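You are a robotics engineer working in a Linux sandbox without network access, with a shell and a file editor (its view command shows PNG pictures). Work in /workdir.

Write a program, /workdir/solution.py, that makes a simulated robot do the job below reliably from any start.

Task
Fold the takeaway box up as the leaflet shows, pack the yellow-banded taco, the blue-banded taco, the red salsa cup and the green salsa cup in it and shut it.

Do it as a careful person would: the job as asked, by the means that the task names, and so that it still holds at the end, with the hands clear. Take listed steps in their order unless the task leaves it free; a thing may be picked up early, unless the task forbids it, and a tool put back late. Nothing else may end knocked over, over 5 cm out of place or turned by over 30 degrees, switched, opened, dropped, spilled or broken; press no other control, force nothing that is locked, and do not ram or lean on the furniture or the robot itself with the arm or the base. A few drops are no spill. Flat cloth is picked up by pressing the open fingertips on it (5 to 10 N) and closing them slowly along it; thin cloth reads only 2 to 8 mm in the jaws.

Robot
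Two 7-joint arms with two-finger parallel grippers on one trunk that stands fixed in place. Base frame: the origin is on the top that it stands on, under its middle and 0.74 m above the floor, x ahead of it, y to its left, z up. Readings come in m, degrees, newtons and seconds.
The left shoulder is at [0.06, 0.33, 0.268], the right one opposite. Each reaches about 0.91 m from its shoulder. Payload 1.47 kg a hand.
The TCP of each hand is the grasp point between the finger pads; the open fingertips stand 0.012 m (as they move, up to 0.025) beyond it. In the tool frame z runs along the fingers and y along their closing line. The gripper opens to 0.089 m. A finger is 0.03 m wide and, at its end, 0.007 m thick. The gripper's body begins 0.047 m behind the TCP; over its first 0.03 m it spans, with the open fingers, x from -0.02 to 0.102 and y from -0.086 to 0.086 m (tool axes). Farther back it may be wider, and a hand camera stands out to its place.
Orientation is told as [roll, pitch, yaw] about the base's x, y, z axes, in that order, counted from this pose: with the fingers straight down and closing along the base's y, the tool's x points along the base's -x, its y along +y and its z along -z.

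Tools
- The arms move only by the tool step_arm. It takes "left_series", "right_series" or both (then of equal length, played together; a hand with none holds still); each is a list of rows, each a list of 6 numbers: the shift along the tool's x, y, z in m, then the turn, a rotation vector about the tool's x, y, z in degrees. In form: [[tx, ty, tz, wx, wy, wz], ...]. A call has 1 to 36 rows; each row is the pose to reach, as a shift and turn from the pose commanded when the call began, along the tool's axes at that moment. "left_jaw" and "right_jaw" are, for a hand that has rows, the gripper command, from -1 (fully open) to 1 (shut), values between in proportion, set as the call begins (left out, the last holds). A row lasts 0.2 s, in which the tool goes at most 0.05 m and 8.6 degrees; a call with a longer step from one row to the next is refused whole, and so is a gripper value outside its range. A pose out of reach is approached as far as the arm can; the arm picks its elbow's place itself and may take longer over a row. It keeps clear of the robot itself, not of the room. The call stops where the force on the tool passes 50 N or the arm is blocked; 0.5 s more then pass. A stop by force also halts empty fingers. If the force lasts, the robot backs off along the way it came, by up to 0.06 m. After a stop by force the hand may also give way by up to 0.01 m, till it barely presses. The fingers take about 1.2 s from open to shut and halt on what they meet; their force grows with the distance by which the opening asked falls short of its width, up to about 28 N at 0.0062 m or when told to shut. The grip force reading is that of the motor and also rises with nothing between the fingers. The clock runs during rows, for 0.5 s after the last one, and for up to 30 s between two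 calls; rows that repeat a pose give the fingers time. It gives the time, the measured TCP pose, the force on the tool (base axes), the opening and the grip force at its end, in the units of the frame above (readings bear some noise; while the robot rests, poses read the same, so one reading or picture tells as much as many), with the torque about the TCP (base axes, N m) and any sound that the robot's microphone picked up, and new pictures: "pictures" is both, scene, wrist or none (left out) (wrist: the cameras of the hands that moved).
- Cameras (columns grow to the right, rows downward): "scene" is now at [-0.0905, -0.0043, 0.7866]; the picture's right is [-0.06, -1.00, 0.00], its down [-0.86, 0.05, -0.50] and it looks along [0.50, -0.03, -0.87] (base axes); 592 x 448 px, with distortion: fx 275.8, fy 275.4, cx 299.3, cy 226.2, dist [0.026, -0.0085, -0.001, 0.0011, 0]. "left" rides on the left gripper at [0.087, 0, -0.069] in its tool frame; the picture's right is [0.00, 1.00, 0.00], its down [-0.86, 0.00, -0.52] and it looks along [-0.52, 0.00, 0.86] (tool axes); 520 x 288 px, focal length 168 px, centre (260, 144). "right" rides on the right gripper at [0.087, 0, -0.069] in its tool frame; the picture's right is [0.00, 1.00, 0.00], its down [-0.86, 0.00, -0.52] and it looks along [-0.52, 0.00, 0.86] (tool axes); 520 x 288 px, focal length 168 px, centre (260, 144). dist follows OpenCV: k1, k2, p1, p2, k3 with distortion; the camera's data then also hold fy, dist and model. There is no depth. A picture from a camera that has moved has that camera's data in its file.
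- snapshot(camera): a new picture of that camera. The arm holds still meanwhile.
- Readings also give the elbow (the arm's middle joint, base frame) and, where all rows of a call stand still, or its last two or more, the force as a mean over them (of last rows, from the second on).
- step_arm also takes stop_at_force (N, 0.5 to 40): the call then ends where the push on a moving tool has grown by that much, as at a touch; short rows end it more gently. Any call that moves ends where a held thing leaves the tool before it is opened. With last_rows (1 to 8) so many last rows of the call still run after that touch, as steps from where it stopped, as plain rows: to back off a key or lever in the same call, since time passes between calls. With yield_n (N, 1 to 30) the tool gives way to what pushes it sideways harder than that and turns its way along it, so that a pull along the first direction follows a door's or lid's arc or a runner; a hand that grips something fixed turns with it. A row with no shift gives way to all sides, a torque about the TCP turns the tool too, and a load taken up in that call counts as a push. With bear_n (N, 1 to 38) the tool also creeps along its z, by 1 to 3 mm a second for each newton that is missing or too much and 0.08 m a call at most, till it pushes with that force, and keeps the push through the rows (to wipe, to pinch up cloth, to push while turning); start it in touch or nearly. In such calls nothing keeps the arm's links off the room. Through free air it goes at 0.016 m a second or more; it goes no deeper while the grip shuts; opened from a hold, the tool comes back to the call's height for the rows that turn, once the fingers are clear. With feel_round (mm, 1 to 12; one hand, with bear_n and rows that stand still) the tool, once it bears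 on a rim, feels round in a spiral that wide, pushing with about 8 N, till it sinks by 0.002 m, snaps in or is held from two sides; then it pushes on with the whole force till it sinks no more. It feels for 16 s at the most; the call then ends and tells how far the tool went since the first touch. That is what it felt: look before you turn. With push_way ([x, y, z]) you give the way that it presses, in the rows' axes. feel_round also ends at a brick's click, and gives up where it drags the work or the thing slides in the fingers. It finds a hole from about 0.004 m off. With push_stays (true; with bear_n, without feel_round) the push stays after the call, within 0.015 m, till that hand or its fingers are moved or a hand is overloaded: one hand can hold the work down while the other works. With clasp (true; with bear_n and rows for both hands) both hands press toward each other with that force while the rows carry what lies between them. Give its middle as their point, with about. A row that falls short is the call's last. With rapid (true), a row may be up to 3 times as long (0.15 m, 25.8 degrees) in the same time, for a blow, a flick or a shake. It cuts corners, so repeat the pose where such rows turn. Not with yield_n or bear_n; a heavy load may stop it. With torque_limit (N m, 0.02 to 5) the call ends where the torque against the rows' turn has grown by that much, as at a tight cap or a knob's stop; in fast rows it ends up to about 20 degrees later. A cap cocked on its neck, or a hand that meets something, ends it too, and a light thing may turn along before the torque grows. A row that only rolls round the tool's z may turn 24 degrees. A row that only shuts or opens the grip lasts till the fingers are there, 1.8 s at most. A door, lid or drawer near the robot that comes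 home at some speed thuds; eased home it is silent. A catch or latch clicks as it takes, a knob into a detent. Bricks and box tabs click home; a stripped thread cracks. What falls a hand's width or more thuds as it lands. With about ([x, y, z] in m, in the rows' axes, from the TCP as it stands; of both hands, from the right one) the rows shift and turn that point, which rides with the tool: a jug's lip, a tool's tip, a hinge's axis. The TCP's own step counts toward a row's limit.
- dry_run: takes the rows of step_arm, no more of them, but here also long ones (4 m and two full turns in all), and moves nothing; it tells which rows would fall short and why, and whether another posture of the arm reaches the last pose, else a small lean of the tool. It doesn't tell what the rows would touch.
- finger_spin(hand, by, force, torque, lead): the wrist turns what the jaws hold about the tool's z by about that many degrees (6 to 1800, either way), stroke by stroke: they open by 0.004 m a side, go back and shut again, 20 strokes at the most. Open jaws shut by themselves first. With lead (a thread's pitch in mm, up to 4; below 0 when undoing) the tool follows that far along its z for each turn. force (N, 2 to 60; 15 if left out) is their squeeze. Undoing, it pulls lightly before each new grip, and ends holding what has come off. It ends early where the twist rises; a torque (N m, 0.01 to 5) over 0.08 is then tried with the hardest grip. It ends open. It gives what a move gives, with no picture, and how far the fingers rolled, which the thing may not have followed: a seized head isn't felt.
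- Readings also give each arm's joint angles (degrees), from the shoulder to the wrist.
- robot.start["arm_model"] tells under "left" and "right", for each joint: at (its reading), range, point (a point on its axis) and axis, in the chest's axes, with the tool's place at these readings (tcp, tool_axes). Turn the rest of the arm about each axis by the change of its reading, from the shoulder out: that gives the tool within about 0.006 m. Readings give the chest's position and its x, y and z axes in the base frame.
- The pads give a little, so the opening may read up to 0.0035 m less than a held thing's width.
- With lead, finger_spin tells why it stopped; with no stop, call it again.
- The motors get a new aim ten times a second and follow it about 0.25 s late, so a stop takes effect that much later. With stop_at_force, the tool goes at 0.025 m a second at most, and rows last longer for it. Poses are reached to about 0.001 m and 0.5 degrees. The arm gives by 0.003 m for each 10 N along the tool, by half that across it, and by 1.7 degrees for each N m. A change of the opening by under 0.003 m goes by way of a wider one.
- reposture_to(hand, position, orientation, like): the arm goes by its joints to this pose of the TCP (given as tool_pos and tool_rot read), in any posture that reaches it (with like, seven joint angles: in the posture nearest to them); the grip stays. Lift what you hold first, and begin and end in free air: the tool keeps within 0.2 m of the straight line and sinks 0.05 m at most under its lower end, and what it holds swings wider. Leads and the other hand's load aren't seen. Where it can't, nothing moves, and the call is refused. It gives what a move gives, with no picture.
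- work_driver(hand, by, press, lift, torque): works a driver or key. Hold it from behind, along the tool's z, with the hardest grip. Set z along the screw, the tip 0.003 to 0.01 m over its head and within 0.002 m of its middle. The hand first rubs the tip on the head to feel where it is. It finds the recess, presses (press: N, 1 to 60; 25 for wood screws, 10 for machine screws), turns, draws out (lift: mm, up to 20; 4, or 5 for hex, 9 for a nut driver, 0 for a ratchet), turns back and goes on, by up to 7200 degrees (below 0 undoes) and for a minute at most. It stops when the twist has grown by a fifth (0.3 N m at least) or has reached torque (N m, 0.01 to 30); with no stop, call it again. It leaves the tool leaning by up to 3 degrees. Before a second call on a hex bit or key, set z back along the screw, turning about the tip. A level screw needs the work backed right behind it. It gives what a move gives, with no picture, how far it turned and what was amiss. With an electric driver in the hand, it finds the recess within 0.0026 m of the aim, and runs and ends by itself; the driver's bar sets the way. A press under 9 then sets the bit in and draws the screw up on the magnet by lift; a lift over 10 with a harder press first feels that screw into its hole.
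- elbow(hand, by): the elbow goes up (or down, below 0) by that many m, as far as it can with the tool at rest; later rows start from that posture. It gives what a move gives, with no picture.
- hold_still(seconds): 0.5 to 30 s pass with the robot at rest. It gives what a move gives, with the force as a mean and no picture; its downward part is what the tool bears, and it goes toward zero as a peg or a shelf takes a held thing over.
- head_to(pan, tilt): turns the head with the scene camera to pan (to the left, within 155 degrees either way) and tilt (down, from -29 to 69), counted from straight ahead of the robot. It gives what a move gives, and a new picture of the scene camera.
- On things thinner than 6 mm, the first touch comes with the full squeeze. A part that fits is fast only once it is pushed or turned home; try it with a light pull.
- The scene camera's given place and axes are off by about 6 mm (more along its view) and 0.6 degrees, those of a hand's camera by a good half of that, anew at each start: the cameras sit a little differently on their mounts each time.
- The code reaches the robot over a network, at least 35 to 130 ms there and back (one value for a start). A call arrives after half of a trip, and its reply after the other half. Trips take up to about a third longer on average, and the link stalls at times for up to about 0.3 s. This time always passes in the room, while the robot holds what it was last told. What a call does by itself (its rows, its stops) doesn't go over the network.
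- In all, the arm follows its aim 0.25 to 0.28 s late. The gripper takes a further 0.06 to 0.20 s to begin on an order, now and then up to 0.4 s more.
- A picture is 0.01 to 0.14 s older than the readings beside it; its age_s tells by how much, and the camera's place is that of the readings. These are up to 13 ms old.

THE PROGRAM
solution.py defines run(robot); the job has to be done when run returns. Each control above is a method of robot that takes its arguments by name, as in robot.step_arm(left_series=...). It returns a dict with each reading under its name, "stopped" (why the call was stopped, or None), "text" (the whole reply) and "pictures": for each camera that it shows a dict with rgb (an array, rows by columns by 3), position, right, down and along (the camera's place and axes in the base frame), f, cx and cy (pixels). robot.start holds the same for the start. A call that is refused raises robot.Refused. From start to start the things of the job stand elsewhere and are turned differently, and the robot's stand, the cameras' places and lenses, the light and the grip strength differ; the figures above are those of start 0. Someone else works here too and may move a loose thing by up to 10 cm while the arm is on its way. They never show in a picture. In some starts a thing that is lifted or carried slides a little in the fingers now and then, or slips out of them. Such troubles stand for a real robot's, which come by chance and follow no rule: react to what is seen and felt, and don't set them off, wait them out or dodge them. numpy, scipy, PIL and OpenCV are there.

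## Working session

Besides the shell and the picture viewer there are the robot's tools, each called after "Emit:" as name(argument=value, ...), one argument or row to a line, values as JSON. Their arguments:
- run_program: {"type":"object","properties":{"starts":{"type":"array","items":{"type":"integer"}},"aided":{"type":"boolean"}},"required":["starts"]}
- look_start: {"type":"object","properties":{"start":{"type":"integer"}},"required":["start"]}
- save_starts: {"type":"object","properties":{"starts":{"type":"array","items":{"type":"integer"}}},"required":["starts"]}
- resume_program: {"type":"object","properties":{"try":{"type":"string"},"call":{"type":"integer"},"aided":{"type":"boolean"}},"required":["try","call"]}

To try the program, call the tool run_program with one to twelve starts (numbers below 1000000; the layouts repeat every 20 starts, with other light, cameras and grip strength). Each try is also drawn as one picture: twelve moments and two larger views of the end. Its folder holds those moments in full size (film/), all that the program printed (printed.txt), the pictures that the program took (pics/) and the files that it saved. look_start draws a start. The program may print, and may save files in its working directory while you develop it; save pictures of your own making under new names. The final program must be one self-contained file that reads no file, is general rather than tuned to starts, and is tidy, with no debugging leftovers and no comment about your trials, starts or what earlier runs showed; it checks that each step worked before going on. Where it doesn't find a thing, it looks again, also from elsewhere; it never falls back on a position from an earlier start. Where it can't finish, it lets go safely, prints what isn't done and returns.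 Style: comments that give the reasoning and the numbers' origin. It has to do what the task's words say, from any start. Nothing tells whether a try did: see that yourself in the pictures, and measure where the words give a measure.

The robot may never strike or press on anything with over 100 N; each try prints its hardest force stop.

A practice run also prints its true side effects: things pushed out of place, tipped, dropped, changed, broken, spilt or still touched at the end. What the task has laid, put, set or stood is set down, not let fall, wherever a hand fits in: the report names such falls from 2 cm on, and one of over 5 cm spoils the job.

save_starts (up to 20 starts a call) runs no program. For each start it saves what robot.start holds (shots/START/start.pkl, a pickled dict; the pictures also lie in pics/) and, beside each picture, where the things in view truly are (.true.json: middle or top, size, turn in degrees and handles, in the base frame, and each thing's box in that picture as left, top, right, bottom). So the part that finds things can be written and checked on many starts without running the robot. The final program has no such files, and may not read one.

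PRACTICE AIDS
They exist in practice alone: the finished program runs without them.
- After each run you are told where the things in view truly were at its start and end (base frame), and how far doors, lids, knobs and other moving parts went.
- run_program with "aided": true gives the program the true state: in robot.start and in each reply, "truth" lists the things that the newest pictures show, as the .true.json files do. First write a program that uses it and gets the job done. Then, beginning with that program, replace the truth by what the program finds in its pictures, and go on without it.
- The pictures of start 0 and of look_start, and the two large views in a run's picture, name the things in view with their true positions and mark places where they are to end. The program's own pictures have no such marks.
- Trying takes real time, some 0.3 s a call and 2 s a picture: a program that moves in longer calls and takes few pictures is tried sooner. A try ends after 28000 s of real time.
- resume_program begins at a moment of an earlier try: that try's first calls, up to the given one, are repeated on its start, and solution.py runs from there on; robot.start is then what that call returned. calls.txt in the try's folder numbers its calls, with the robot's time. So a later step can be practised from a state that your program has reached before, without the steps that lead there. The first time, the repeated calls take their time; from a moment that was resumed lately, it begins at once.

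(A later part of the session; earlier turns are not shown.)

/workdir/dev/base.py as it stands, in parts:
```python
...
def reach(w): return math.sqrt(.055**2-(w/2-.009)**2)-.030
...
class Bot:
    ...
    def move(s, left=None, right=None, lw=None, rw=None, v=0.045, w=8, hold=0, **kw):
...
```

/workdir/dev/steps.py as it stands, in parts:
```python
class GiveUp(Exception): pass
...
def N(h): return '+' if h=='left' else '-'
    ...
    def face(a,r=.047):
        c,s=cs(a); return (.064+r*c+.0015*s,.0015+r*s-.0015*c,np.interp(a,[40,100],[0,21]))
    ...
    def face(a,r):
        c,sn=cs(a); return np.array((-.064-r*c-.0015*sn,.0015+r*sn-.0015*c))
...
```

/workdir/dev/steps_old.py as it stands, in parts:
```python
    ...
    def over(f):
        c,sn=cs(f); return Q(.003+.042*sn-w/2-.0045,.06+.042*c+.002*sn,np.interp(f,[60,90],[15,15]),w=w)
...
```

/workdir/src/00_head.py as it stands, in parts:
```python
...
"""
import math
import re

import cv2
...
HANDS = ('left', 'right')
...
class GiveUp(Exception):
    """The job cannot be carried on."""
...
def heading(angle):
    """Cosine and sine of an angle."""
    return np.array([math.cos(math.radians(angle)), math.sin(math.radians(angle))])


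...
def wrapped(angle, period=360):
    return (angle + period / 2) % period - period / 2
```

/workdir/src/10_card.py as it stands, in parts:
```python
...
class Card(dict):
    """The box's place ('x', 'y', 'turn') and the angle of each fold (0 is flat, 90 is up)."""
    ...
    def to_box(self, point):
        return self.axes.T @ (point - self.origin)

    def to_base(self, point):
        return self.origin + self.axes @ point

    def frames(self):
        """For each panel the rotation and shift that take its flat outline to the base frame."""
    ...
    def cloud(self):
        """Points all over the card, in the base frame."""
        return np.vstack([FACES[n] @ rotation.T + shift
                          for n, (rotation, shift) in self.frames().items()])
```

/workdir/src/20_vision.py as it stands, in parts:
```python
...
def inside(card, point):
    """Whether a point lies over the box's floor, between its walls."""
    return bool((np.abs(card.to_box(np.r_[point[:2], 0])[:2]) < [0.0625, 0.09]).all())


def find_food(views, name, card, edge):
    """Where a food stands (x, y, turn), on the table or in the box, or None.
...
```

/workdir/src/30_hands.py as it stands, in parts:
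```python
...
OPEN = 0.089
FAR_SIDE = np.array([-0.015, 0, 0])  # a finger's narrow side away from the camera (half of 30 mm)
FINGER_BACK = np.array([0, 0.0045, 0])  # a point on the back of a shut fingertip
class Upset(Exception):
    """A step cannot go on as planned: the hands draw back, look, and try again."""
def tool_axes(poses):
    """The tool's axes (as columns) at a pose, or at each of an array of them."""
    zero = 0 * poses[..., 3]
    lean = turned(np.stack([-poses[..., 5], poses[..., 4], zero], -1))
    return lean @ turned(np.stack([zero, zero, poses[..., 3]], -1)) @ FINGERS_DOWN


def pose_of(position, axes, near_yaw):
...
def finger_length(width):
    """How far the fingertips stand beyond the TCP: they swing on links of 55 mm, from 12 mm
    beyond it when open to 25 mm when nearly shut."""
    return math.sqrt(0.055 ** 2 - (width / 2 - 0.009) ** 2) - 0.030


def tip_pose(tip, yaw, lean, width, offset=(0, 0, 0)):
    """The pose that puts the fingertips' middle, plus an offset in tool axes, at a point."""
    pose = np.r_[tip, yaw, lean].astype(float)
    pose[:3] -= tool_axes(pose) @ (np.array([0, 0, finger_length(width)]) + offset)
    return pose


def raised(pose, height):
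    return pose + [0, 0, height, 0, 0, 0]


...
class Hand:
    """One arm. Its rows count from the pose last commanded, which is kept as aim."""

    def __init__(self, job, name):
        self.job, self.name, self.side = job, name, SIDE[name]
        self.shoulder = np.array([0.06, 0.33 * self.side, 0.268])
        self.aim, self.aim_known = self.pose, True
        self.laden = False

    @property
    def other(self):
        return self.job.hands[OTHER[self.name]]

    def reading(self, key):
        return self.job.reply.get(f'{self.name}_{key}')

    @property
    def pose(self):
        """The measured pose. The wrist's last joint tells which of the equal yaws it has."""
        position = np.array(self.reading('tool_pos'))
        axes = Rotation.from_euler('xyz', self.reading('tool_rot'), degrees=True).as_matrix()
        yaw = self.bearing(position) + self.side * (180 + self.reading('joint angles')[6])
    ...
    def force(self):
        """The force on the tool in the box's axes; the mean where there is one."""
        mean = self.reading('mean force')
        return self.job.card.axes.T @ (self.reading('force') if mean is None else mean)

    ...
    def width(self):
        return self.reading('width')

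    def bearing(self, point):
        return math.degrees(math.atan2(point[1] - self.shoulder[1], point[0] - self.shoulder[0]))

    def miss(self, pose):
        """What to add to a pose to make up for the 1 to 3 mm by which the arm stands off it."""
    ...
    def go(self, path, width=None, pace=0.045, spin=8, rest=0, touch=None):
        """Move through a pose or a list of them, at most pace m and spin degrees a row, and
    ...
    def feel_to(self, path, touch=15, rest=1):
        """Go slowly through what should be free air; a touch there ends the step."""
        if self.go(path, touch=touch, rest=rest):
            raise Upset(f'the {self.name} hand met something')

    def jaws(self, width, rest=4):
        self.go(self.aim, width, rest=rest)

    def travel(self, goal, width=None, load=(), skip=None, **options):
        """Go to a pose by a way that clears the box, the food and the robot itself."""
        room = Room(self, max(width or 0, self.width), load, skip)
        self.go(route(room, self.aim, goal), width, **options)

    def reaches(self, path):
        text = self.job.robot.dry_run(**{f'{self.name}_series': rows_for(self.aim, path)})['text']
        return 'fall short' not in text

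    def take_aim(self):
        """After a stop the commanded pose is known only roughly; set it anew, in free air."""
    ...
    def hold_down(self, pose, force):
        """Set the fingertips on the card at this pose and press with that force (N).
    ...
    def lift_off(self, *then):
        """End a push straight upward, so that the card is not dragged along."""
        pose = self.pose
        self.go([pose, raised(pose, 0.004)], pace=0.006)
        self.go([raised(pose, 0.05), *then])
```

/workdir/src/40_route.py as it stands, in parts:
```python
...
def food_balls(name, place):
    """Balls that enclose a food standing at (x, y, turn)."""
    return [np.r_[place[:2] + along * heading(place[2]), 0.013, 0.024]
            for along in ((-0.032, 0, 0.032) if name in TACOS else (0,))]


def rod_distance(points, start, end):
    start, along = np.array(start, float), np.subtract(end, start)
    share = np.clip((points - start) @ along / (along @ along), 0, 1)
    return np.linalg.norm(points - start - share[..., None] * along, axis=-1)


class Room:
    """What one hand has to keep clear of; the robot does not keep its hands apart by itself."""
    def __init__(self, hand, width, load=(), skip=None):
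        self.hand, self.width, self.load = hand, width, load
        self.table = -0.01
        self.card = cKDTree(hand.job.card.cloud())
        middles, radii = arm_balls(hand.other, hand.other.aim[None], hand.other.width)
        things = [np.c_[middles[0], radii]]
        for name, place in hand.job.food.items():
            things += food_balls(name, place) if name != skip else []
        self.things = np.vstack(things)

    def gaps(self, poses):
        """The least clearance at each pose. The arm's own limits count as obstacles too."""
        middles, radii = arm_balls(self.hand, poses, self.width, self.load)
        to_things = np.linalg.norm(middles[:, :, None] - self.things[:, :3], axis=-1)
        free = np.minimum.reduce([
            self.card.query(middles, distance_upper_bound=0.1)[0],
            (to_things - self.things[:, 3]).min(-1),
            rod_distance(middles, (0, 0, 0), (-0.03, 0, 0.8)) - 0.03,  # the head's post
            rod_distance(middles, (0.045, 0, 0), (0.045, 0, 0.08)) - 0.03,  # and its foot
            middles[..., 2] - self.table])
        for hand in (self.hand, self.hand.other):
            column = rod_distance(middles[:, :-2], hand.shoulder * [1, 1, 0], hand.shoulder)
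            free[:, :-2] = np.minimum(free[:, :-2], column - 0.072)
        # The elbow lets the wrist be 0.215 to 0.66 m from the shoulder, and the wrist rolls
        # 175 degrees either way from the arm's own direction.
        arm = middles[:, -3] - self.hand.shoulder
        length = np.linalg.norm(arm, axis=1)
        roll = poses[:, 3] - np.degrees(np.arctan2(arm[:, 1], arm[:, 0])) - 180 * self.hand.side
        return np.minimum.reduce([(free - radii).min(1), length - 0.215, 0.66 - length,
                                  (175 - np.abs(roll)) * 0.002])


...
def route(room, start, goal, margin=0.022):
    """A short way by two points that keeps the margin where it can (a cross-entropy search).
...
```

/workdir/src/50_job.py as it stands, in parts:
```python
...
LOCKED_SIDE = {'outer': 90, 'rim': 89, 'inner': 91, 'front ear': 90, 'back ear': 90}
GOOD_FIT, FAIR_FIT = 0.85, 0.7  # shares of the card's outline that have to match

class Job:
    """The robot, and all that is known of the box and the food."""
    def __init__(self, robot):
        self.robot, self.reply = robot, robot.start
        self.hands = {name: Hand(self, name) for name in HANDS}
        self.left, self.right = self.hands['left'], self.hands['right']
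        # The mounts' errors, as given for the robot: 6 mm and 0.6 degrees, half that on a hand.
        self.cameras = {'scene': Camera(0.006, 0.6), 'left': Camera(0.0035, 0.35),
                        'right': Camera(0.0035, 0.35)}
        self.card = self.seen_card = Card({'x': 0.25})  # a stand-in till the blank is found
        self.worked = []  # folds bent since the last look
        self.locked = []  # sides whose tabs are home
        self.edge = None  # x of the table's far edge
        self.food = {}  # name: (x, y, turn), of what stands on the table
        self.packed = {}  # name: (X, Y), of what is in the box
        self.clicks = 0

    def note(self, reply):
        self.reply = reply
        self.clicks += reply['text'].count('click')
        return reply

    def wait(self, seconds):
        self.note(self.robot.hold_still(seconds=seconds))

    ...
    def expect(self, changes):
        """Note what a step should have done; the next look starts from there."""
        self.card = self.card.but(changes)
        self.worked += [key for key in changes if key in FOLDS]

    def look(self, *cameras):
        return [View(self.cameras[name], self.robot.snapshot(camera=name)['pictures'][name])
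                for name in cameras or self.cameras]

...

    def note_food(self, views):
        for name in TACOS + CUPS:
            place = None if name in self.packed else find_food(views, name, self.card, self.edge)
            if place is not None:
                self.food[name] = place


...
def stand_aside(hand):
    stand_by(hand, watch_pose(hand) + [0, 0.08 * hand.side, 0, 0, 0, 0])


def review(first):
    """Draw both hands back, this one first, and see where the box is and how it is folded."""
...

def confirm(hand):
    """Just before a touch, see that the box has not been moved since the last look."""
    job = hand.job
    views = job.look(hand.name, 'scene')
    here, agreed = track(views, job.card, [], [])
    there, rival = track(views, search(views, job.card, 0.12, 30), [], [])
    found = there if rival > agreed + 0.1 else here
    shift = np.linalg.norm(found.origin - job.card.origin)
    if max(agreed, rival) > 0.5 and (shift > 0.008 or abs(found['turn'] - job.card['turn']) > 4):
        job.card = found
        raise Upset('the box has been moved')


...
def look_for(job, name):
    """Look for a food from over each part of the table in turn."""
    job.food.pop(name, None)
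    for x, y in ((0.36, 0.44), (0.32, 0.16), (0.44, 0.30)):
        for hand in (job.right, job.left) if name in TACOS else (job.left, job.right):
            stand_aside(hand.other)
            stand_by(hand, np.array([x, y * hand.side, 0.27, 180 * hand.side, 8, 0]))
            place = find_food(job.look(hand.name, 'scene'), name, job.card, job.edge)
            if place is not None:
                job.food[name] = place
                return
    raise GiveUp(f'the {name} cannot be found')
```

View /workdir/runs/069_start17/film.png

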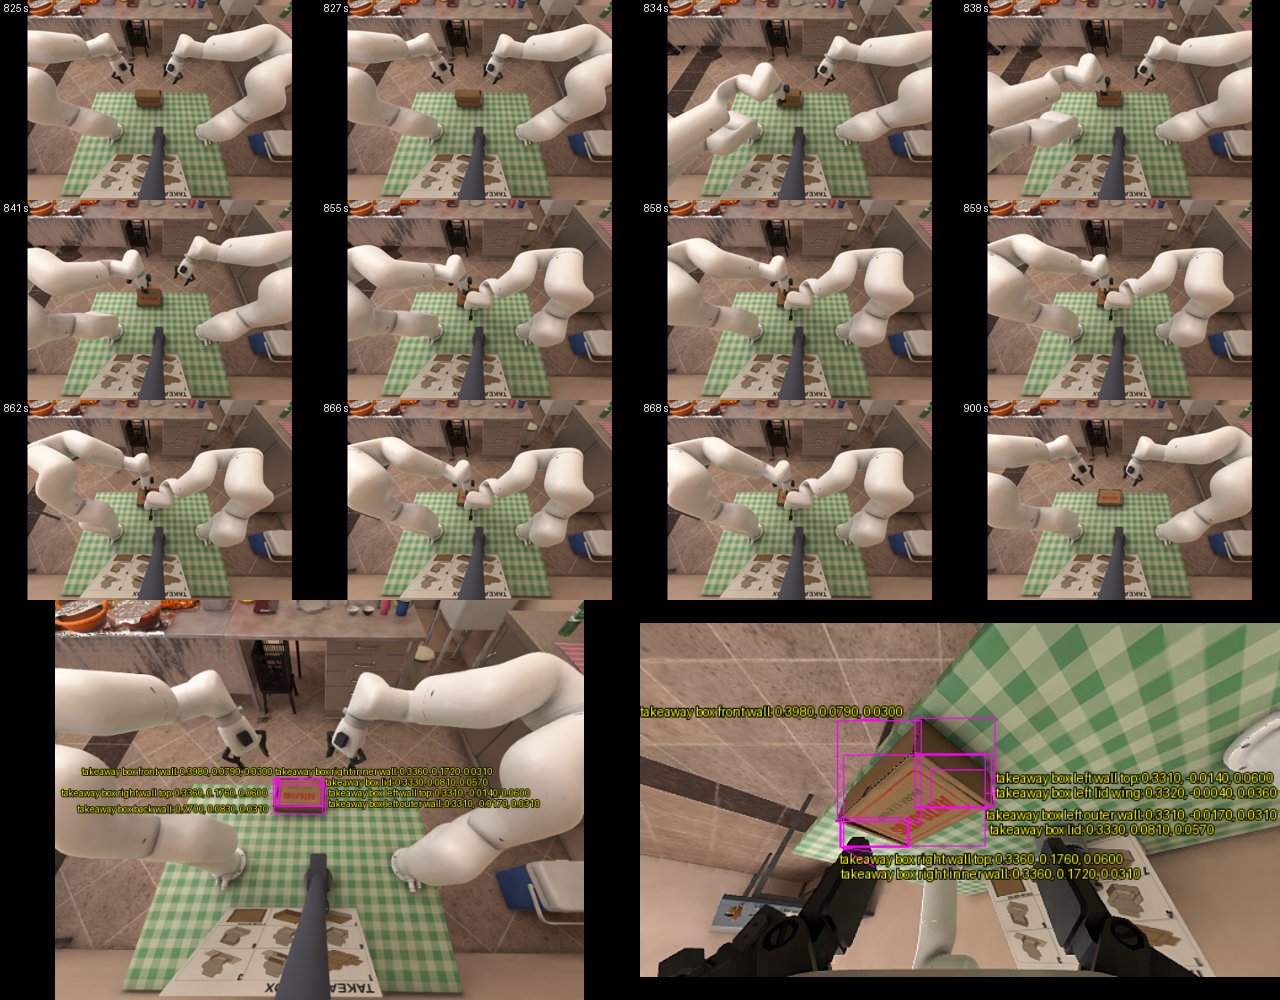

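```bash
cd /workdir; cat > src/60_fold.py <<'EOF'
# ---------------------------------------------------------------------------- folding the box
#
# Points are in the box frame and follow from the blank's measures above. s is 1 for the left
# hand and side, -1 for the right. Leans and yaws are chosen so that the bodies and cameras of
# the hands stay off the card and off each other.

WALL_X, WALL_Y = 0.064, 0.0983  # the floor's creases
AJAR = 0.04  # an opening that goes over a wall with room to spare


def on_panel(angle, along, under=HALF_THICK):
    """How far out from the crease, and how high, a point of a panel at this angle lies.

    along counts from the crease, under from the panel's middle plane toward its underside.
    """
    cos, sin = heading(angle)
    return np.array([along * cos + under * sin, HALF_THICK + along * sin - under * cos])


def pinch(hand, pose):
    """Take one thickness of card between the fingers."""
    hand.feel_to(pose)
    hand.jaws(0)
    if not 0.0012 < hand.width < 0.007:
        raise Upset(f'the {hand.name} hand has not got the card')


def fold_front(job):
    """Raise the front wall where the blank lies; from then on it is the box's handle.

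    One hand holds the floor down with 36 N. The other pushes on the wall's 3 mm edge with
    17 N, at which friction lifts it. That leaves it a little off the table, and a second
    stroke gets under it.
    """
    def room(hand):
        work, hold = (job.card.to_base([x, 0.03 * hand.side, 0]) for x in (0.08, -0.03))
        return min(rod_distance(hold, hand.shoulder * [1, 1, 0], work),
                   rod_distance(work, hand.other.shoulder * [1, 1, 0], hold))

    hand = max(job.hands.values(), key=room)
    holder, s, edge = hand.other, hand.side, 0.0573

    def at(out, z, angle=0):
        lean = np.interp(angle, [40, 100], [0, 21])
        return job.pose([WALL_X + out, 0.03 * s, z], 180 * s, lean, offset=FAR_SIDE)

    def hold(z):
        return job.pose([-0.035, 0.03 * s, z], 0, -14, 0, OPEN, -FAR_SIDE)

    hand.travel(at(0.096, 0.06), 0)
    holder.travel(hold(0.05), OPEN, rest=2)
    confirm(holder)
    holder.hold_down(hold(0.003), 36)
    hand.go([at(0.066, 0.03), at(0.064, 0.006)], rest=1)
    hand.go(at(0.064, 0.002), pace=0.003, rest=1)
    table = 0.0003 + hand.miss(at(0.064, 0.002))[2]
    hand.go(at(0.064, table), pace=0.003, rest=1)
    push = 0.005
    for _ in range(4):
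        hand.go(at(edge - push, table), pace=0.004, rest=2)
        missing = 17 - hand.force[0]
        if missing < 2.5 or push > 0.013:
            break
        push += min(0.004, missing * 0.00055)  # arm and fingers give 0.55 mm for each newton
    hand.go([at(*on_panel(a, edge) + [-push, table]) for a in range(4, 25, 4)], rest=1)
    hand.go([at(0.066, 0.024), at(0.066, 0.006)], pace=0.01, rest=1)
    push -= 0.003
    hand.go([at(0.064, table), at(edge - push, table)], pace=0.003, rest=1)
    # As the wall rises the fingertip slides from its edge down onto its face.
    hand.go([at(*on_panel(a, edge) - [np.interp(a, [40, 80], [push, 0.003]),
                                      np.interp(a, [40, 80], [0.003, 0.01])], a)
             for a in [*range(8, 40, 4), *range(40, 89, 8)]], rest=1)
    hand.go([at(*on_panel(a, 0.047), a) for a in range(96, 161, 8)], rest=2)
    job.wait(12)
    hand.go([at(*on_panel(a, 0.047), a) for a in range(150, 69, -20)] + [at(0.056, 0.09)])
    holder.lift_off()
    # The ears are bent outward where they lay on the side panels.
    job.expect({'front': 90, 'left front ear': -30, 'right front ear': -30})
    review(hand)


def carry(job, x, y):
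    """Take the box by its front wall and slide it to a place, square to the robot."""
    hand = job.left if job.card['y'] + y > 0 else job.right
    s, start = hand.side, job.card
    lean = np.clip(90 - start['front'], -6, 6)

    def at(z):
        return job.pose([0.0645 + z * math.tan(math.radians(lean)), 0.03 * s, z], 270 * s, lean)

    hand.travel(at(0.09), AJAR, rest=2)
    confirm(hand)
    pinch(hand, at(0.03))
    path = []
    for place in np.linspace([start['x'], start['y'], start['turn']], [x, y, 0], 9)[1:]:
        job.card = start.but(dict(zip(('x', 'y', 'turn'), place)))
        path.append(at(0.03))
    hand.go(path, pace=0.015, rest=1)
    hand.jaws(AJAR, 3)
    hand.go(at(0.10))
    review(hand)


def bring_to(job, x):
    """See that the box stands at x, and across where its flat panels keep off the food."""
    flat = cKDTree(Card({'x': x}).cloud()[:, :2])
    balls = [ball for name, place in job.food.items() for ball in food_balls(name, place)]

    def cost(y):
        gaps = [flat.query(ball[:2] - [0, y])[0] - ball[3] for ball in balls]
        return 0.2 * abs(y) + max(0.028 - min(gaps, default=1), 0)

    y = min(np.linspace(-0.08, 0.08, 17), key=cost)
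    for _ in range(3):
        card = job.card
        if abs(card['x'] - x) < 0.007 and abs(card['turn']) < 4:
            if cost(card['y']) < cost(y) + 0.005:
                return
        carry(job, x, y)
    raise Upset('the box does not stay where it is put')


def bring_to_edge(job, least=0.0):
    """Let the front 36 mm of the floor, and so of the side panels, hang over the table's edge.

    While the lid is still low it needs the box farther out, to clear the foot of the head's post.
    """
    bring_to(job, max(job.edge - 0.028, least))


def crease_back(job):
    """Hold the back wall down and tilt the floor up by its handle.

    When the floor is down again, back wall and lid stand 20 degrees off the table.
    """
    bring_to_edge(job, 0.372)
    hand = job.left if job.card['y'] > -0.005 else job.right
    holder, s = hand.other, hand.side

    def at(angle, z=0.025):
        lean = 0.42 * angle  # the front wall's own crease gives the rest of the turn
        out, up = 0.1285 * heading(angle) + z * heading(90 + lean)
        return job.pose([out - WALL_X, 0.045 * s, up], 270 * s, -lean)

    def hold(z):
        return job.pose([-0.1, -0.05 * s, z], -270 * s, 0, -16 * s)

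    hand.travel(at(0, 0.09), AJAR, rest=2)
    confirm(hand)
    pinch(hand, at(0))
    holder.travel(hold(0.044), 0)
    holder.hold_down(hold(0.007), 16)
    hand.go([at(a) for a in range(6, 61, 6)], rest=12)
    hand.go([at(a) for a in range(50, 19, -10)], rest=1)
    holder.lift_off(job.pose([-0.06, -0.2 * s, 0.16], -265 * s))
    hand.go([at(a) for a in (12, 6, 0)], rest=1)
    hand.jaws(AJAR, 3)
    hand.go(at(0, 0.1))
    job.expect({'back': 21})
    review(hand)


def beside(hand, out, z, lean, x=0.058, lean_x=15, width=0.0):
    """The lower fingertip so far out from the side wall's crease, the wrist leaning outward."""
    s = hand.side
    return hand.job.pose([x, (WALL_Y + out) * s, z], 180 * s, lean_x, lean * s, width,
                         (0, -s * width / 2, 0))


def crease_rim(job, hand):
    """Bend a side panel at its rim while it lies flat, so that it will roll inward later."""
    bring_to_edge(job, 0.362)
    holder, s = hand.other, hand.side
    edge = job.edge - job.card['x']
    x = min(0.058, edge + 0.03)  # half a finger and 15 mm beyond the table's edge

    def arc(angle):
        return beside(hand, *on_panel(angle, 0.044, 0.005) + [0.0615, 0], 50, x)

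    def hold(z):
        return job.pose([min(edge - 0.031, -0.003), 0.112 * s, z], -180 * s, 0, -30 * s,
                        offset=FINGER_BACK * s)

    hand.travel(beside(hand, 0.15, 0.08, 35), 0)
    holder.travel(hold(0.04), 0, rest=2)
    confirm(holder)
    holder.hold_down(hold(0.003), 18)
    hand.feel_to([beside(hand, 0.15, -0.02, 50, x), beside(hand, 0.105, -0.02, 50, x)])
    hand.go([arc(a) for a in range(-10, 116, 8)], rest=12)
    hand.go([arc(a) for a in range(100, 39, -15)]
            + [beside(hand, 0.14, 0.03, 50), beside(hand, 0.15, 0.08, 35)])
    holder.lift_off()
    job.expect({f'{hand.name} rim': 50})
    review(holder)


def fold_back(job):
    """Get a finger behind the lid's wing, sweep the lid up and press the back wall over.

    The other hand holds the box by the raised edge of its side panel.
    """
    hand = job.right if job.card['y'] > -0.005 else job.left
    holder, s = hand.other, hand.side

    def at(out, z, y=0.116, lean=0):
        return job.pose([-WALL_X - out, y * s, z], 265 * s, lean,
                        -s * np.interp(out, [0.086, 0.136], [0, 4]), offset=FINGER_BACK * s)

    def hold(along):
        out, z = on_panel(62, along, 0)
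        return job.pose([-0.02, -s * (0.1563 + out), z], -180 * s, 0, -28 * s)

    hand.travel(at(0.191, 0.07), 0)
    holder.travel(hold(0.09), AJAR, rest=2)
    confirm(holder)
    pinch(holder, hold(0.028))
    holder.go(raised(hold(0.028), -0.002), rest=1)
    hand.feel_to(at(0.186, 0.018))
    # The finger stands upright and reaches 25 to 37 mm below the wing's edge, which rides on it.
    hand.go([at(*on_panel(a, 0.17) + [0.0085, -np.interp(a, [45, 70], [0.037, 0.025])])
             for a in range(18, 91, 6)], rest=1)
    # From there it slides down to the back wall itself, lest the lid's crease give instead.
    hand.go([at(*on_panel(angle, along), y, lean) for angle, along, y, lean in (
        (90, 0.14, 0.116, 0), (106, 0.14, 0.116, -8), (114, 0.135, 0.116, -12),
        (122, 0.125, 0.116, -15), (128, 0.11, 0.116, -15), (128, 0.10, 0.06, -15),
        (130, 0.085, 0.04, -15), (132, 0.07, 0.04, -15), (134, 0.057, 0.04, -12),
        (138, 0.047, 0.04, -8), (146, 0.047, 0.04, -4), (154, 0.047, 0.04, 0),
        (158, 0.047, 0.04, 0))], spin=4.5, rest=2)
    job.wait(12)
    hand.go([at(*on_panel(angle, along), 0.04, lean) for angle, along, lean in (
        (140, 0.05, -5), (130, 0.07, -12), (120, 0.11, -15), (105, 0.16, -15))]
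        + [at(0.046, 0.2, 0.06, -10), at(0.046, 0.2, 0.2), at(-WALL_X, 0.15, 0.24)])
    holder.jaws(AJAR, 3)
    holder.go(hold(0.10))
    job.expect({'back': 88, 'left back ear': -14, 'right back ear': -14})
    review(holder)


def floor_pose(holder, z):
    """Shut fingers over the holder's own half of the floor; high up, farther from the lid."""
    s = holder.side
    return holder.job.pose([np.interp(z, [0.03, 0.1], [-0.011, 0.009]), 0.047 * s, z + 0.0036],
                           270 * s, 13, 14 * s)


def hold_floor(holder):
    holder.travel(floor_pose(holder, 0.10), 0, rest=2)
    confirm(holder)
    holder.feel_to(floor_pose(holder, 0.03), rest=0)
    holder.hold_down(floor_pose(holder, 0.003), 20)


def fold_ear(job, hand, wall):
    """Sweep an ear round its upright crease with a finger's narrow side, to 155 degrees."""
    s, ear = hand.side, f'{hand.name} {wall} ear'

    def at(angle, along=0.037, z=0.031):
        out, inward = on_panel(angle, along, 0.006) - [0, HALF_THICK]
        if wall == 'front':
            return job.pose([WALL_X - inward, (0.095 + out) * s, z], 270 * s, 0, 8 * s,
                            offset=FAR_SIDE)
        # At the back the hand has to lean away from the lid, and turns as it comes inside.
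        return job.pose([inward - WALL_X, (0.095 + out) * s, z],
                        np.interp(angle, [70, 130], [270, 215]) * s,
                        np.interp(angle, [25, 70, 130], [12, 28, 24]),
                        np.interp(angle, [35, 80, 120], [30, 10, 0]) * s, offset=FAR_SIDE)

    behind = min(job.card[ear], 0) - 32
    if wall == 'front':
        hand.travel(at(behind, 0.07, 0.08), 0)
        hand.go(at(behind, 0.07))
    else:
        hand.travel(at(behind + 15, 0.095, 0.06), 0)
        hand.go(at(behind + 5, 0.08))
    top = 158 if wall == 'front' else 155
    hand.go([at(behind + 10, 0.045)] + [at(a) for a in np.linspace(behind + 25, top, 15)], rest=2)
    job.wait(5)
    hand.go([at(a) for a in np.linspace(top, 75, 5)] + [at(65, 0.045, 0.035), at(65, 0.06, 0.09)])
    job.expect({ear: 86, wall: 82})


def fold_ears(job, hand):
    bring_to_edge(job)
    hold_floor(hand.other)
    for wall in ('back', 'front'):
        if job.card[f'{hand.name} {wall} ear'] < EAR_IN:
            fold_ear(job, hand, wall)
    hand.other.lift_off(floor_pose(hand.other, 0.11))
    review(hand)


def square_walls(job, hand):
    """Folding the ears leaves both walls leaning out; set them upright, or the side wall jams."""
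    s = hand.side

    def back(angle, y=0.116):
        out, z = on_panel(angle, 0.135)
        return job.pose([-WALL_X - out, y * s, z], 265 * s, -4, 20 * s, offset=FINGER_BACK * s)

    def front(x, z=0.04):
        return job.pose([x, 0.06 * s, z], 180 * s, 5, offset=FAR_SIDE)

    behind = job.card['back'] - 12
    hand.travel(back(behind, 0.18), 0)
    hand.go([back(behind), back(98)], pace=0.015, rest=3)
    hand.go([back(76), back(76, 0.18)], pace=0.025)
    job.expect({'back': 87})
    hand.travel(front(0.10, 0.06))
    hand.go(front(0.08))
    hand.go(front(0.06), pace=0.006, rest=3)
    hand.go(front(0.10, 0.06), pace=0.02)
    job.expect({'front': 89})


def roll_side(hand):
    """Lift a side wall from below, then shut the fingers round it as its inner half rolls down."""
    def arc(angle):
        return beside(hand, *on_panel(angle, 0.048, 0.005), np.interp(angle, [20, 80], [55, 46]))

    def across(slope, along, z, ajar, away=0.0):
        """Pose and opening with one fingertip on the wall's outside, at height z, and one on
        its inner half, along from the rim. The wall is ajar degrees short of upright."""
        slant = math.tan(math.radians(ajar))
        span = np.array([0.0072 - (0.062 - z) * slant, 0.062 - z]) + along * heading(slope)
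        lean, width = math.degrees(math.atan2(span[1], span[0])), np.hypot(*span)
        return beside(hand, 0.0022 + z * slant + away, z, lean, 0.008, 9, width), width

    hand.travel(beside(hand, 0.15, 0.08, 35), 0)
    hand.feel_to([beside(hand, 0.14, -0.018, 55), beside(hand, 0.052, -0.018, 55)])
    hand.go([arc(a) for a in np.linspace(-6, 86, 12)], rest=8)
    # The wall springs back to about half way, and the open hand takes it up again.
    hand.go([arc(70), arc(50), beside(hand, 0.075, 0.04, 46, 0.008, 9)], rest=1)
    hand.go(*across(24, 0.043, 0.046, 5, 0.1), rest=2)
    upright = across(24, 0.043, 0.046, 5)[0]
    hand.go(upright, pace=0.015, rest=2)
    miss = hand.miss(upright) * [0, 1, 0, 0, 0, 0]
    for stage in ((0, 0.043, 0.039, 5), (-20, 0.043, 0.033, 5), (-38, 0.044, 0.026, 4),
                  (-53, 0.047, 0.018, 3), (-66, 0.052, 0.012, 2)):
        pose, width = across(*stage)
        hand.go(pose + miss, width, pace=0.006, rest=2)


def fold_side(job, hand):
    """Fold a side wall up and over the ears, and press its two tabs into the floor's slots."""
    bring_to_edge(job)
    clicks, s = job.clicks, hand.side
    hold_floor(hand.other)
    if not job.locked:
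        square_walls(job, hand)
    roll_side(hand)

    def grip(lean=0, z=0.012):
        return beside(hand, 0.0015, z, lean, 0.008, 9, 0.01)

    def on_rim(z):
        return job.pose([-0.008, 0.0935 * s, z], 180 * s, 9)

    # Three layers of card make 10 mm. If it is more, the tabs drag; rocking the wall frees them.
    hand.go(grip(), 0, rest=5)
    for _ in range(3):
        if hand.width > 0.0115:
            hand.go([grip(10), grip(10), grip()], spin=3, rest=2)
    closed = hand.width < 0.0115
    hand.jaws(0.03, 3)
    hand.go(grip(z=0.09), pace=0.025)
    if closed:
        hand.go(on_rim(0.09), 0, rest=2)
        hand.go(on_rim(0.068))
        hand.go(on_rim(0.056), pace=0.003, rest=2)  # 5 mm below the rim's top: about 15 N
        hand.go(on_rim(0.10))
    hand.other.lift_off(floor_pose(hand.other, 0.11))
    side = {f'{hand.name} {fold}': angle for fold, angle in LOCKED_SIDE.items()}
    job.expect({**side, 'front': 86, 'back': 85})
    review(hand)
    # Unless its tabs hold it, the wall springs open by tens of degrees.
    if job.card[f'{hand.name} outer'] > 83:
        job.tabs[hand.name] += max(job.clicks - clicks, 1)
        if job.tabs[hand.name] >= 2:
            job.card = job.seen_card = job.card.but(side)
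EOF
cat > src/70_food.py <<'EOF'
# ---------------------------------------------------------------------------- packing the food
#
# A grasp is (toward, tilt, roll): the heading on which the hand has its camera, the wrist's lean
# that way, and its lean to the left of that. The food goes into the box with the same grasp and
# the camera to the front; a tilt of 12 degrees or more keeps the hand off the upright lid.


def food_width(name):
    return TACO_SIZE[1] if name in TACOS else CUP_WIDTH


def grasp_pose(hand, name, foot, toward, tilt, roll):
    """The pose that holds a food which stands at foot: a taco by its middle, a cup by its rim.

    For a taco the lowest corner of the 30 mm wide fingers stays 3.5 mm above the table.
    """
    low = 0.0035 + 0.015 * heading(tilt)[1] + 0.02 * heading(abs(roll))[1]
    tip_z, held_z = (low, TACO_SIZE[2] / 2) if name in TACOS else (0.016, 0.028)
    lean = tilt * heading(toward) + roll * heading(toward + 90)
    tip = foot + np.r_[(tip_z - held_z) * np.tan(np.radians(lean)), tip_z]
    easiest = hand.bearing(foot) + 180 * hand.side
    return tip_pose(tip, easiest + wrapped(toward + 180 - easiest), lean, food_width(name))


def foot_of(job, place):
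    return np.r_[place[:2], 2 * HALF_THICK * inside(job.card, place)]


def go_over(hand, name):
    """Go over a food with the most upright grasp that has room and is within reach."""
    job, opening = hand.job, food_width(name) + 0.024
    place = job.food[name]
    if name in TACOS:
        ways = itertools.product((place[2], place[2] + 180), (12, 20, 28), (0, -8, 8, -15, 15))
    else:
        ways = itertools.product(range(0, 360, 15), (12, 20, 28), (0,))
    grasps = np.array(list(ways), float)
    poses = np.array([grasp_pose(hand, name, foot_of(job, place), *grasp) for grasp in grasps])
    room = Room(hand, opening, skip=name)
    gaps = np.minimum(room.gaps(poses, table=False), room.gaps(raised(poses, 0.09)))
    costs = (grasps[:, 1] + 3 * np.abs(grasps[:, 2]) + 2000 * np.maximum(0.03 - gaps, 0)
             + 0.05 * np.abs(poses[:, 3] - 180 * hand.side))
    for best in np.argsort(costs)[:8]:
        path = route(Room(hand, opening), hand.aim, raised(poses[best], 0.09))
        if hand.reaches(path + [poses[best]]):
            hand.go(path, opening, rest=2)
            return grasps[best]
    raise Upset(f'the {name} is out of reach')


def close_in(hand, name):
    """Bring the open fingers round a food. Returns the grasp.

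    It is looked at from 90 mm up and again with the fingertips just above it; if it is not
    where it was, the approach begins anew.
    """
    job = hand.job
    for _ in range(3):
        toward, tilt, roll = go_over(hand, name)
        for height in (0.035, 0.0):
            was, place = job.food.pop(name), job.sight(hand, name)
            if place is None:
                raise Upset(f'the {name} is gone')
            job.food[name] = place
            twist = wrapped(place[2] - toward, 180) if name in TACOS else 0
            if np.linalg.norm((place - was)[:2]) > 0.015 or abs(twist) > 15:
                break
            toward += twist
            pose = grasp_pose(hand, name, foot_of(job, place), toward, tilt, roll)
            if not height:
                miss = hand.miss(hand.aim)
                hand.go(raised(pose + miss, 0.035))
                hand.feel_to(pose + miss, 6)
                return toward, tilt, roll
            hand.go(raised(pose, height), pace=0.02, rest=2)
    raise Upset(f'the {name} does not stay in one place')


def squeeze(hand, name):
    """Grip just hard enough, and try the hold with a small lift.

    The grip grows by about 3.5 N for each mm of opening asked too little. A taco gets 7 N,
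    since its shell is brittle, and a cup 13 N. The fingers cannot make small changes in place,
    so they open before each new try.
    """
    pose, width = hand.aim, food_width(name)
    wanted, ask = (7, width - 0.0012) if name in TACOS else (13, width - 0.004)
    for _ in range(5):
        hand.jaws(ask)
        if hand.width < width - 0.003 and hand.grip < 3:
            break
        if hand.grip > wanted - 2:
            hand.laden = True
            hand.go(raised(pose, 0.012), pace=0.006, rest=3)
            if hand.grip > wanted - 3:
                return
            hand.go(pose, pace=0.006, rest=1)
            hand.laden = False
        ask -= min((wanted - hand.grip) / 3500, 0.0015)
        hand.jaws(width + 0.009, 2)
    raise Upset(f'the {name} is not between the fingers')


def set_down(hand, name, pose):
    """Lower a food till it stands, and let go of it. A touch much too early is something else."""
    hand.feel_to(raised(pose + hand.miss(hand.aim), 0.016), 5, rest=0)
    hand.go(raised(hand.aim, -0.016), touch=4, rest=1)
    hand.laden = False
    hand.jaws(food_width(name) + 0.007, 3)
    hand.go(raised(hand.aim, 0.09), pace=0.03)
    hand.take_aim()


def pack(job, name):
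    """Fetch a food, put it on its spot in the box and see that it is there."""
    if not job.packed:
        # All of the floor has to be on the table, as far as the robot's own body allows.
        bring_to(job, min(job.card['x'], max(job.edge - 0.065, 0.315)))
    if name not in job.food:
        look_for(job, name)
    if name in job.packed:
        return
    hand = job.left if job.food[name][1] > job.card['y'] else job.right
    stand_aside(hand.other)
    grasp = close_in(hand, name)
    pose, place = hand.aim, job.food[name]
    balls = np.array(food_balls(name, place))
    load = np.c_[(balls[:, :3] - pose[:3]) @ tool_axes(pose), balls[:, 3]]
    squeeze(hand, name)
    del job.food[name]
    try:
        hand.go(raised(pose, 0.03), pace=0.015)
        for _ in range(3):
            foot = job.card.to_base([*SPOTS[name], 2 * HALF_THICK])
            goal = grasp_pose(hand, name, foot, job.card['turn'], *grasp[1:])
            hand.travel(raised(goal, 0.08), load=load, pace=0.03, rest=2)
            if not box_moved(hand):
                break
        if hand.grip < 2:
            raise Upset(f'the {name} has slipped out')
        set_down(hand, name, goal)
    except Upset:
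        if hand.laden and hand.grip > 2:
            hand.travel(raised(pose, 0.04), load=load, pace=0.03, rest=2)
            set_down(hand, name, pose)
        raise
    hand.jaws(OPEN)
    job.note_place(name, job.sight(hand, name))
    review(hand)


def push_tacos(job):
    """Slide both tacos 35 mm toward the right wall, which makes room for the cups.

    They end 8 mm from that wall, so that the lid's wing still fits in.
    """
    hand, name = job.right, TACOS[1]

    def at(y, z):
        return job.pose([SPOTS[name][0], y, z], -180, 12)

    stand_aside(hand.other)
    hand.travel(at(0.053, 0.10), 0, rest=2)
    confirm(hand)
    hand.feel_to(at(0.053, 0.012), 6)
    hand.go(at(0.0135, 0.012), pace=0.008, rest=1)
    hand.go([at(0.02, 0.012), at(0.02, 0.11)], pace=0.03)
    hand.jaws(OPEN)
    place = job.sight(hand, name)
    if place is not None:
        job.packed[name] = job.card.to_box(np.r_[place[:2], 0])[:2]
    review(hand)
EOF
cat > src/80_lid.py <<'EOF'
# ---------------------------------------------------------------------------- shutting the lid


def flap_pose(hand, angle=0, away=0.0):
    """Fingers 16 mm from the crease of the lid's flap, with the flap bent by this angle.

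    They lie in its plane and come in aslant from their own side, which keeps the wrist in range.
    """
    job, s = hand.job, hand.side
    rotation, shift = job.card.but({'lid': 0, 'tuck': angle}).frames()['tuck']
    cos, sin = heading(35)
    along, across = np.array([cos, -s * sin, 0]), np.array([sin, s * cos, 0])
    axes = rotation @ np.c_[across, np.cross(along, across), along]
    tip = rotation @ [-0.2615, 0.015 * s, 0] + shift
    return pose_of(tip - axes[:, 2] * (finger_length(0) + away), axes, 270 * s + job.card['turn'])


def take_flap(hand):
    hand.travel(flap_pose(hand, away=0.07), AJAR, rest=2)
    confirm(hand)
    pinch(hand, flap_pose(hand))


def leave_flap(hand, angle=0):
    hand.jaws(AJAR, 3)
    hand.go(flap_pose(hand, angle, 0.07))


def fold_wing(job, hand):
    """Hold the lid by its flap and sweep a wing round to 168 degrees; it springs back to 95."""
    s = hand.side

    def at(angle, along=0.038):
        rotation, shift = job.card.but({'lid': 0}).frames()['lid']
        out, inward = on_panel(angle, along) - [0, HALF_THICK]
        point = job.card.to_box(rotation @ [-0.2025, (0.0865 + out) * s, inward] + shift)
        # The finger's corner does the pushing: first its front face, past 90 degrees its back.
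        point += [np.interp(angle, [75, 105], [-0.008, 0.008]), 0.015 * s, 0]
        return job.pose(point, 270 * s, np.interp(angle, [0, 60, 120, 160], [-3, 0, 24, 32]),
                        s * np.interp(angle, [0, 90, 160], [8, 16, 10]))

    take_flap(hand.other)
    hand.travel(raised(at(-30, 0.045), 0.07), 0)
    hand.go([at(-30, 0.04)] + [at(a, np.interp(a, [0, 40], [0.033, 0.038]))
                               for a in np.linspace(-12, 168, 23)], rest=2)
    job.wait(10)
    hand.go([at(a) for a in np.linspace(168, 70, 8)] + [at(62, 0.06), raised(at(62, 0.07), 0.03)])
    job.expect({f'{hand.name} wing': 95})
    leave_flap(hand.other)
    review(hand)


def crease_flap(job):
    """Bend the lid's flap to 102 degrees; it springs back to about 52."""
    hand = job.left
    stand_aside(hand.other)
    take_flap(hand)
    hand.go([raised(flap_pose(hand, a), -0.003) for a in np.linspace(0, 102, 15)], rest=2)
    job.wait(6)
    hand.go([flap_pose(hand, a) for a in np.linspace(102, 55, 7)], rest=1)
    leave_flap(hand, 55)
    job.expect({'tuck': 52})
    review(hand)


def shut(job):
    """Bring the lid down by its flap, and steer the flap in behind the front wall.

    The hand is half open. Its front finger draws the flap down and in; its back finger comes
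    to lie on the lid and presses it home. The other hand is a stop behind the box. slope is
    the lid's angle to the table, bend the flap's angle to the lid.
    """
    hand, stop, opening = job.left, job.right, 0.062
    first_slope, first_bend = 180 - job.card['back'] - job.card['lid'], job.card['tuck']
    lean_back = 180 - job.card['back']
    miss = np.zeros(6)

    def on_flap(slope, bend, along=0.035):
        """X and Z of a point on the flap's outside. The back wall comes upright as it is pulled."""
        hinge = [-WALL_X, HALF_THICK] + 0.0585 * heading(np.interp(slope, [82, 92], [89, lean_back]))
        return (hinge + 0.123 * heading(slope) + along * heading(slope - bend)
                + HALF_THICK * heading(slope - bend + 90))

    def finger(point, lean, lean_y=0):
        return job.pose([point[0], 0.012, point[1]], 270, lean, lean_y, opening,
                        (0, opening / 2, 0))

    def at(slope, bend):
        lean = np.interp(slope, [18, 22, 27, 32, 38, 45, 55, 70, 95],
                         [16, 12, 8, 4.5, 2, 0, 0, -6, -10])
        return finger(on_flap(slope, bend, np.interp(slope, [55, 80], [0.035, 0.03])), lean,
                      np.interp(slope, [25, 50], [3, 8]))

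    def steer(path, **options):
        """The flap has some 8 mm of play, so the arm's miss is made up after each move."""
        hand.go([pose + miss for pose in path], rest=2, **options)
        miss[:2] += hand.miss(path[-1])[:2]

    def behind(x, z, y=0.012):
        return job.pose([x, -y, z], 0, -13, -8, 0.05, FAR_SIDE)

    stand_aside(stop)
    hand.travel(raised(at(first_slope, first_bend - 5), 0.04), opening, rest=2)
    confirm(hand)
    steer([at(first_slope, first_bend - 5), at(first_slope - 5, first_bend + 3)], pace=0.01)
    # The flap's crease gives a little as the lid's does.
    for slope, more in ((80, 8), (70, 12), (62, 16), (55, 22)):
        steer([at(slope, first_bend + more)], pace=0.01)
    job.expect({'back': 91, 'lid': 34, 'tuck': 75})
    stop.travel(behind(-0.08, 0.035, 0.02), 0.05)
    stop.go(behind(-0.066, 0.028), rest=1)
    stop.go(stop.aim + stop.miss(stop.aim) * [1, 1, 0, 0, 0, 0], rest=1)
    # The pull on the flap slides the box back against the stop.
    job.card = job.card.but({'x': job.card['x'] - 0.0025})
    # Bent to 115 degrees, the flap has its edge 10 mm inside the front wall as it comes down.
    for path in ([at(50, 86), at(45, 97)], [at(38, 108)], [at(32, 114)]):
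        steer(path, pace=0.012)
    for slope, bend in ((27, 116), (22, 115), (18, 111)):
        steer([at(slope, bend)], pace=0.006)
    x, z = on_flap(18, 106)
    steer([finger((x + 0.001, z + 0.002), 9), finger((x + 0.006, z + 0.002), 3)], spin=2.5)
    steer([finger((x + 0.014, z + 0.001), 0), finger((x + 0.02, 0.061), 0)], pace=0.003)
    steer([finger((x + 0.02, 0.056), 0)], pace=0.002)
    job.wait(15)
    hand.go([finger((x + 0.02, z + 0.02), 0), finger((x + 0.03, z + 0.08), 10, 10)], pace=0.01)
    stop.go([behind(-0.08, 0.035), behind(-0.08, 0.09, 0.03)])
    job.expect({'lid': 90, 'tuck': 90})
    review(hand)
EOF
cat > src/90_main.py <<'EOF'
# ---------------------------------------------------------------------------- the job

EAR_IN = 65  # from this angle on, the rising side wall pushes an ear the rest of the way


def steps(job):
    """The work in its order: what each step is, how to tell that it is done, and how to do it."""
    def bent(angle, *folds):
        return lambda: min(job.card[fold] for fold in folds) > angle

    yield 'find the blank', lambda: job.edge is not None, partial(survey, job)
    yield 'raise the front wall', bent(72, 'front'), partial(fold_front, job)
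    yield 'crease the back wall', bent(14, 'back'), partial(crease_back, job)
    for hand in (job.right, job.left):
        yield (f'crease the {hand.name} rim', bent(35, f'{hand.name} rim'),
               partial(crease_rim, job, hand))
    yield 'raise the back wall', bent(76, 'back'), partial(fold_back, job)
    for hand in (job.left, job.right):
        yield (f'fold the {hand.name} ears in',
               bent(EAR_IN, f'{hand.name} front ear', f'{hand.name} back ear'),
               partial(fold_ears, job, hand))
    for hand in (job.right, job.left):
        yield (f'lock the {hand.name} side', lambda side=hand.name: side in job.locked,
               partial(fold_side, job, hand))
    for name in TACOS + CUPS:
        if name == CUPS[0]:
            yield ('make room for the cups', lambda: job.packed[TACOS[1]][1] < -0.008,
                   partial(push_tacos, job))
        yield f'pack the {name}', lambda name=name: name in job.packed, partial(pack, job, name)
    for hand in (job.left, job.right):
        yield (f'fold the {hand.name} wing in', bent(87, f'{hand.name} wing'),
               partial(fold_wing, job, hand))
    yield 'crease the flap', bent(40, 'tuck'), partial(crease_flap, job)
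    yield 'shut the lid', lambda: job.card['back'] + job.card['lid'] > 174, partial(shut, job)


def back_out(job):
    """Let go and draw back along the fingers. The hand that holds the box down goes last."""
    for hand in sorted(job.hands.values(), key=lambda hand: hand.force[2]):
        if hand.laden and hand.grip > 2:
            hand.go(hand.pose * [1, 1, 0, 1, 1, 1], touch=4)
        hand.laden = False
        if hand.width > 0.0012 and hand.grip > 2:
            hand.jaws(min(hand.width + 0.02, OPEN))
        pose = hand.pose
        if Room(hand, hand.width).gaps(pose[None])[0] < 0.02:
            hand.go([pose, pose - np.r_[0.07 * tool_axes(pose)[:, 2], 0, 0, 0]], pace=0.015)


def see_to(job, what, done, step):
    """Do a step till it is seen to be done; after an upset, draw back and look first."""
    upset = False
    for tries_left in range(4, -1, -1):
        try:
            if upset:
                back_out(job)
                job.worked = list(FOLDS)
                if job.edge is not None:
                    review(job.left)
                upset = False
            if done():
                return
            if tries_left:
                step()
        except (Upset, job.robot.Refused) as reason:
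            print(f'While trying to {what}: {reason}.')
            upset = True
    raise GiveUp(f'four tries to {what} have failed')


def run(robot):
    job = Job(robot)
    to_do = list(steps(job))
    try:
        while to_do:
            see_to(job, *to_do[0])
            del to_do[0]
        print('The box is folded, packed and shut.')
    except GiveUp as reason:
        with contextlib.suppress(Upset, robot.Refused):
            back_out(job)
        print(f'Stopped, as {reason}. Not done: {"; ".join(what for what, _, _ in to_do)}.')
EOF
python3 - <<'EOF'
import re
def sub(f,a,b,n=1):
    s=open(f).read(); assert s.count(a)>=1,(f,a); open(f,'w').write(s.replace(a,b) if n==0 else s.replace(a,b,n))
sub('/workdir/src/00_head.py','import math\nimport re\n','import contextlib\nimport itertools\nimport math\nimport re\nfrom functools import partial\n')
sub('/workdir/src/30_hands.py','''        return self.reading('width')
''','''        return self.reading('width')

    @property
    def grip(self):
        return self.reading('grasp_force')
''')
sub('/workdir/src/40_route.py','''        self.table = -0.01
''','')
sub('/workdir/src/40_route.py','def gaps(self, poses):','def gaps(self, poses, table=True):')
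sub('/workdir/src/40_route.py','middles[..., 2] - self.table])','middles[..., 2] + (0.01 if table else 1)])')
sub('/workdir/src/50_job.py','''        self.locked = []  # sides whose tabs are home
''','''        self.tabs = dict.fromkeys(HANDS, 0)  # how many tabs of each side are home
''')
sub('/workdir/src/50_job.py','''    def note(self, reply):''','''    @property
    def locked(self):
        return [side for side, tabs in self.tabs.items() if tabs >= 2]

    def note(self, reply):''')
sub('/workdir/src/50_job.py','''    def note_food(self, views):
        for name in TACOS + CUPS:
            place = None if name in self.packed else find_food(views, name, self.card, self.edge)
            if place is not None:
                self.food[name] = place
''','''    def sight(self, hand, name):
        return find_food(self.look(hand.name), name, self.card, self.edge)

    def note_place(self, name, place):
        """A food counts as packed once it is seen on its spot in the folded box."""
        if place is None:
            return
        spot = self.card.to_box(np.r_[place[:2], 0])[:2]
        askew = name in TACOS and abs(wrapped(place[2] - self.card['turn'], 180)) > 20
        if len(self.locked) == 2 and np.abs(spot - SPOTS[name]).max() < 0.014 and not askew:
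            self.packed[name] = spot
            self.food.pop(name, None)
        else:
            self.food[name] = place

    def note_food(self, views):
        for name in TACOS + CUPS:
            if name not in self.packed:
                self.note_place(name, find_food(views, name, self.card, self.edge))
''')
sub('/workdir/src/50_job.py','''GOOD_FIT, FAIR_FIT =''','''# X and Y of each food in the box. The tacos lie from front to back, a finger's room apart.
SPOTS = dict(zip(TACOS + CUPS, [(-0.004, -0.04), (-0.004, 0.013), (-0.029, 0.042), (0.021, 0.042)]))
GOOD_FIT, FAIR_FIT =''')
sub('/workdir/src/50_job.py','''def confirm(hand):
    """Just before a touch, see that the box has not been moved since the last look."""
''','''def box_moved(hand):
    """Whether the box has been moved since the last look; if so its new place is noted."""
''')
sub('/workdir/src/50_job.py','''    if max(agreed, rival) > 0.5 and (shift > 0.008 or abs(found['turn'] - job.card['turn']) > 4):
        job.card = found
        raise Upset('the box has been moved')
''','''    moved = shift > 0.008 or abs(found['turn'] - job.card['turn']) > 4
    if moved and max(agreed, rival) > 0.5:
        job.card = found
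    return job.card is found


def confirm(hand):
    """Just before a first touch, see that the box is still where it was."""
    if box_moved(hand):
        raise Upset('the box has been moved')
''')
sub('/workdir/src/50_job.py','''    job.food.pop(name, None)
    for x, y''','''    for x, y''')
sub('/workdir/src/50_job.py','''            place = find_food(job.look(hand.name, 'scene'), name, job.card, job.edge)
            if place is not None:
                job.food[name] = place
                return
''','''            job.note_food(job.look(hand.name, 'scene'))
            if name in job.food or name in job.packed:
                return
''')
sub('/workdir/src/30_hands.py','''    def travel(self, goal, width=None, load=(), skip=None, **options):''','''    def travel(self, goal, width=None, load=(), **options):''')
sub('/workdir/src/30_hands.py','''max(width or 0, self.width), load, skip)''','''max(width or 0, self.width), load)''')
EOF
python3 --version; which pyflakes flake8 pycodestyle; python3 -c "import pyflakes" 
```

```text
Python 3.13.15which: no pyflakes in (/usr/local/sbin:/usr/local/bin:/usr/sbin:/usr/bin:/sbin:/bin)
which: no flake8 in (/usr/local/sbin:/usr/local/bin:/usr/sbin:/usr/bin:/sbin:/bin)
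which: no pycodestyle in (/usr/local/sbin:/usr/local/bin:/usr/sbin:/usr/bin:/sbin:/bin)
Traceback (most recent call last):
  File "<string>", line 1, in <module>
    import pyflakes
ModuleNotFoundError: No module named 'pyflakes'
```

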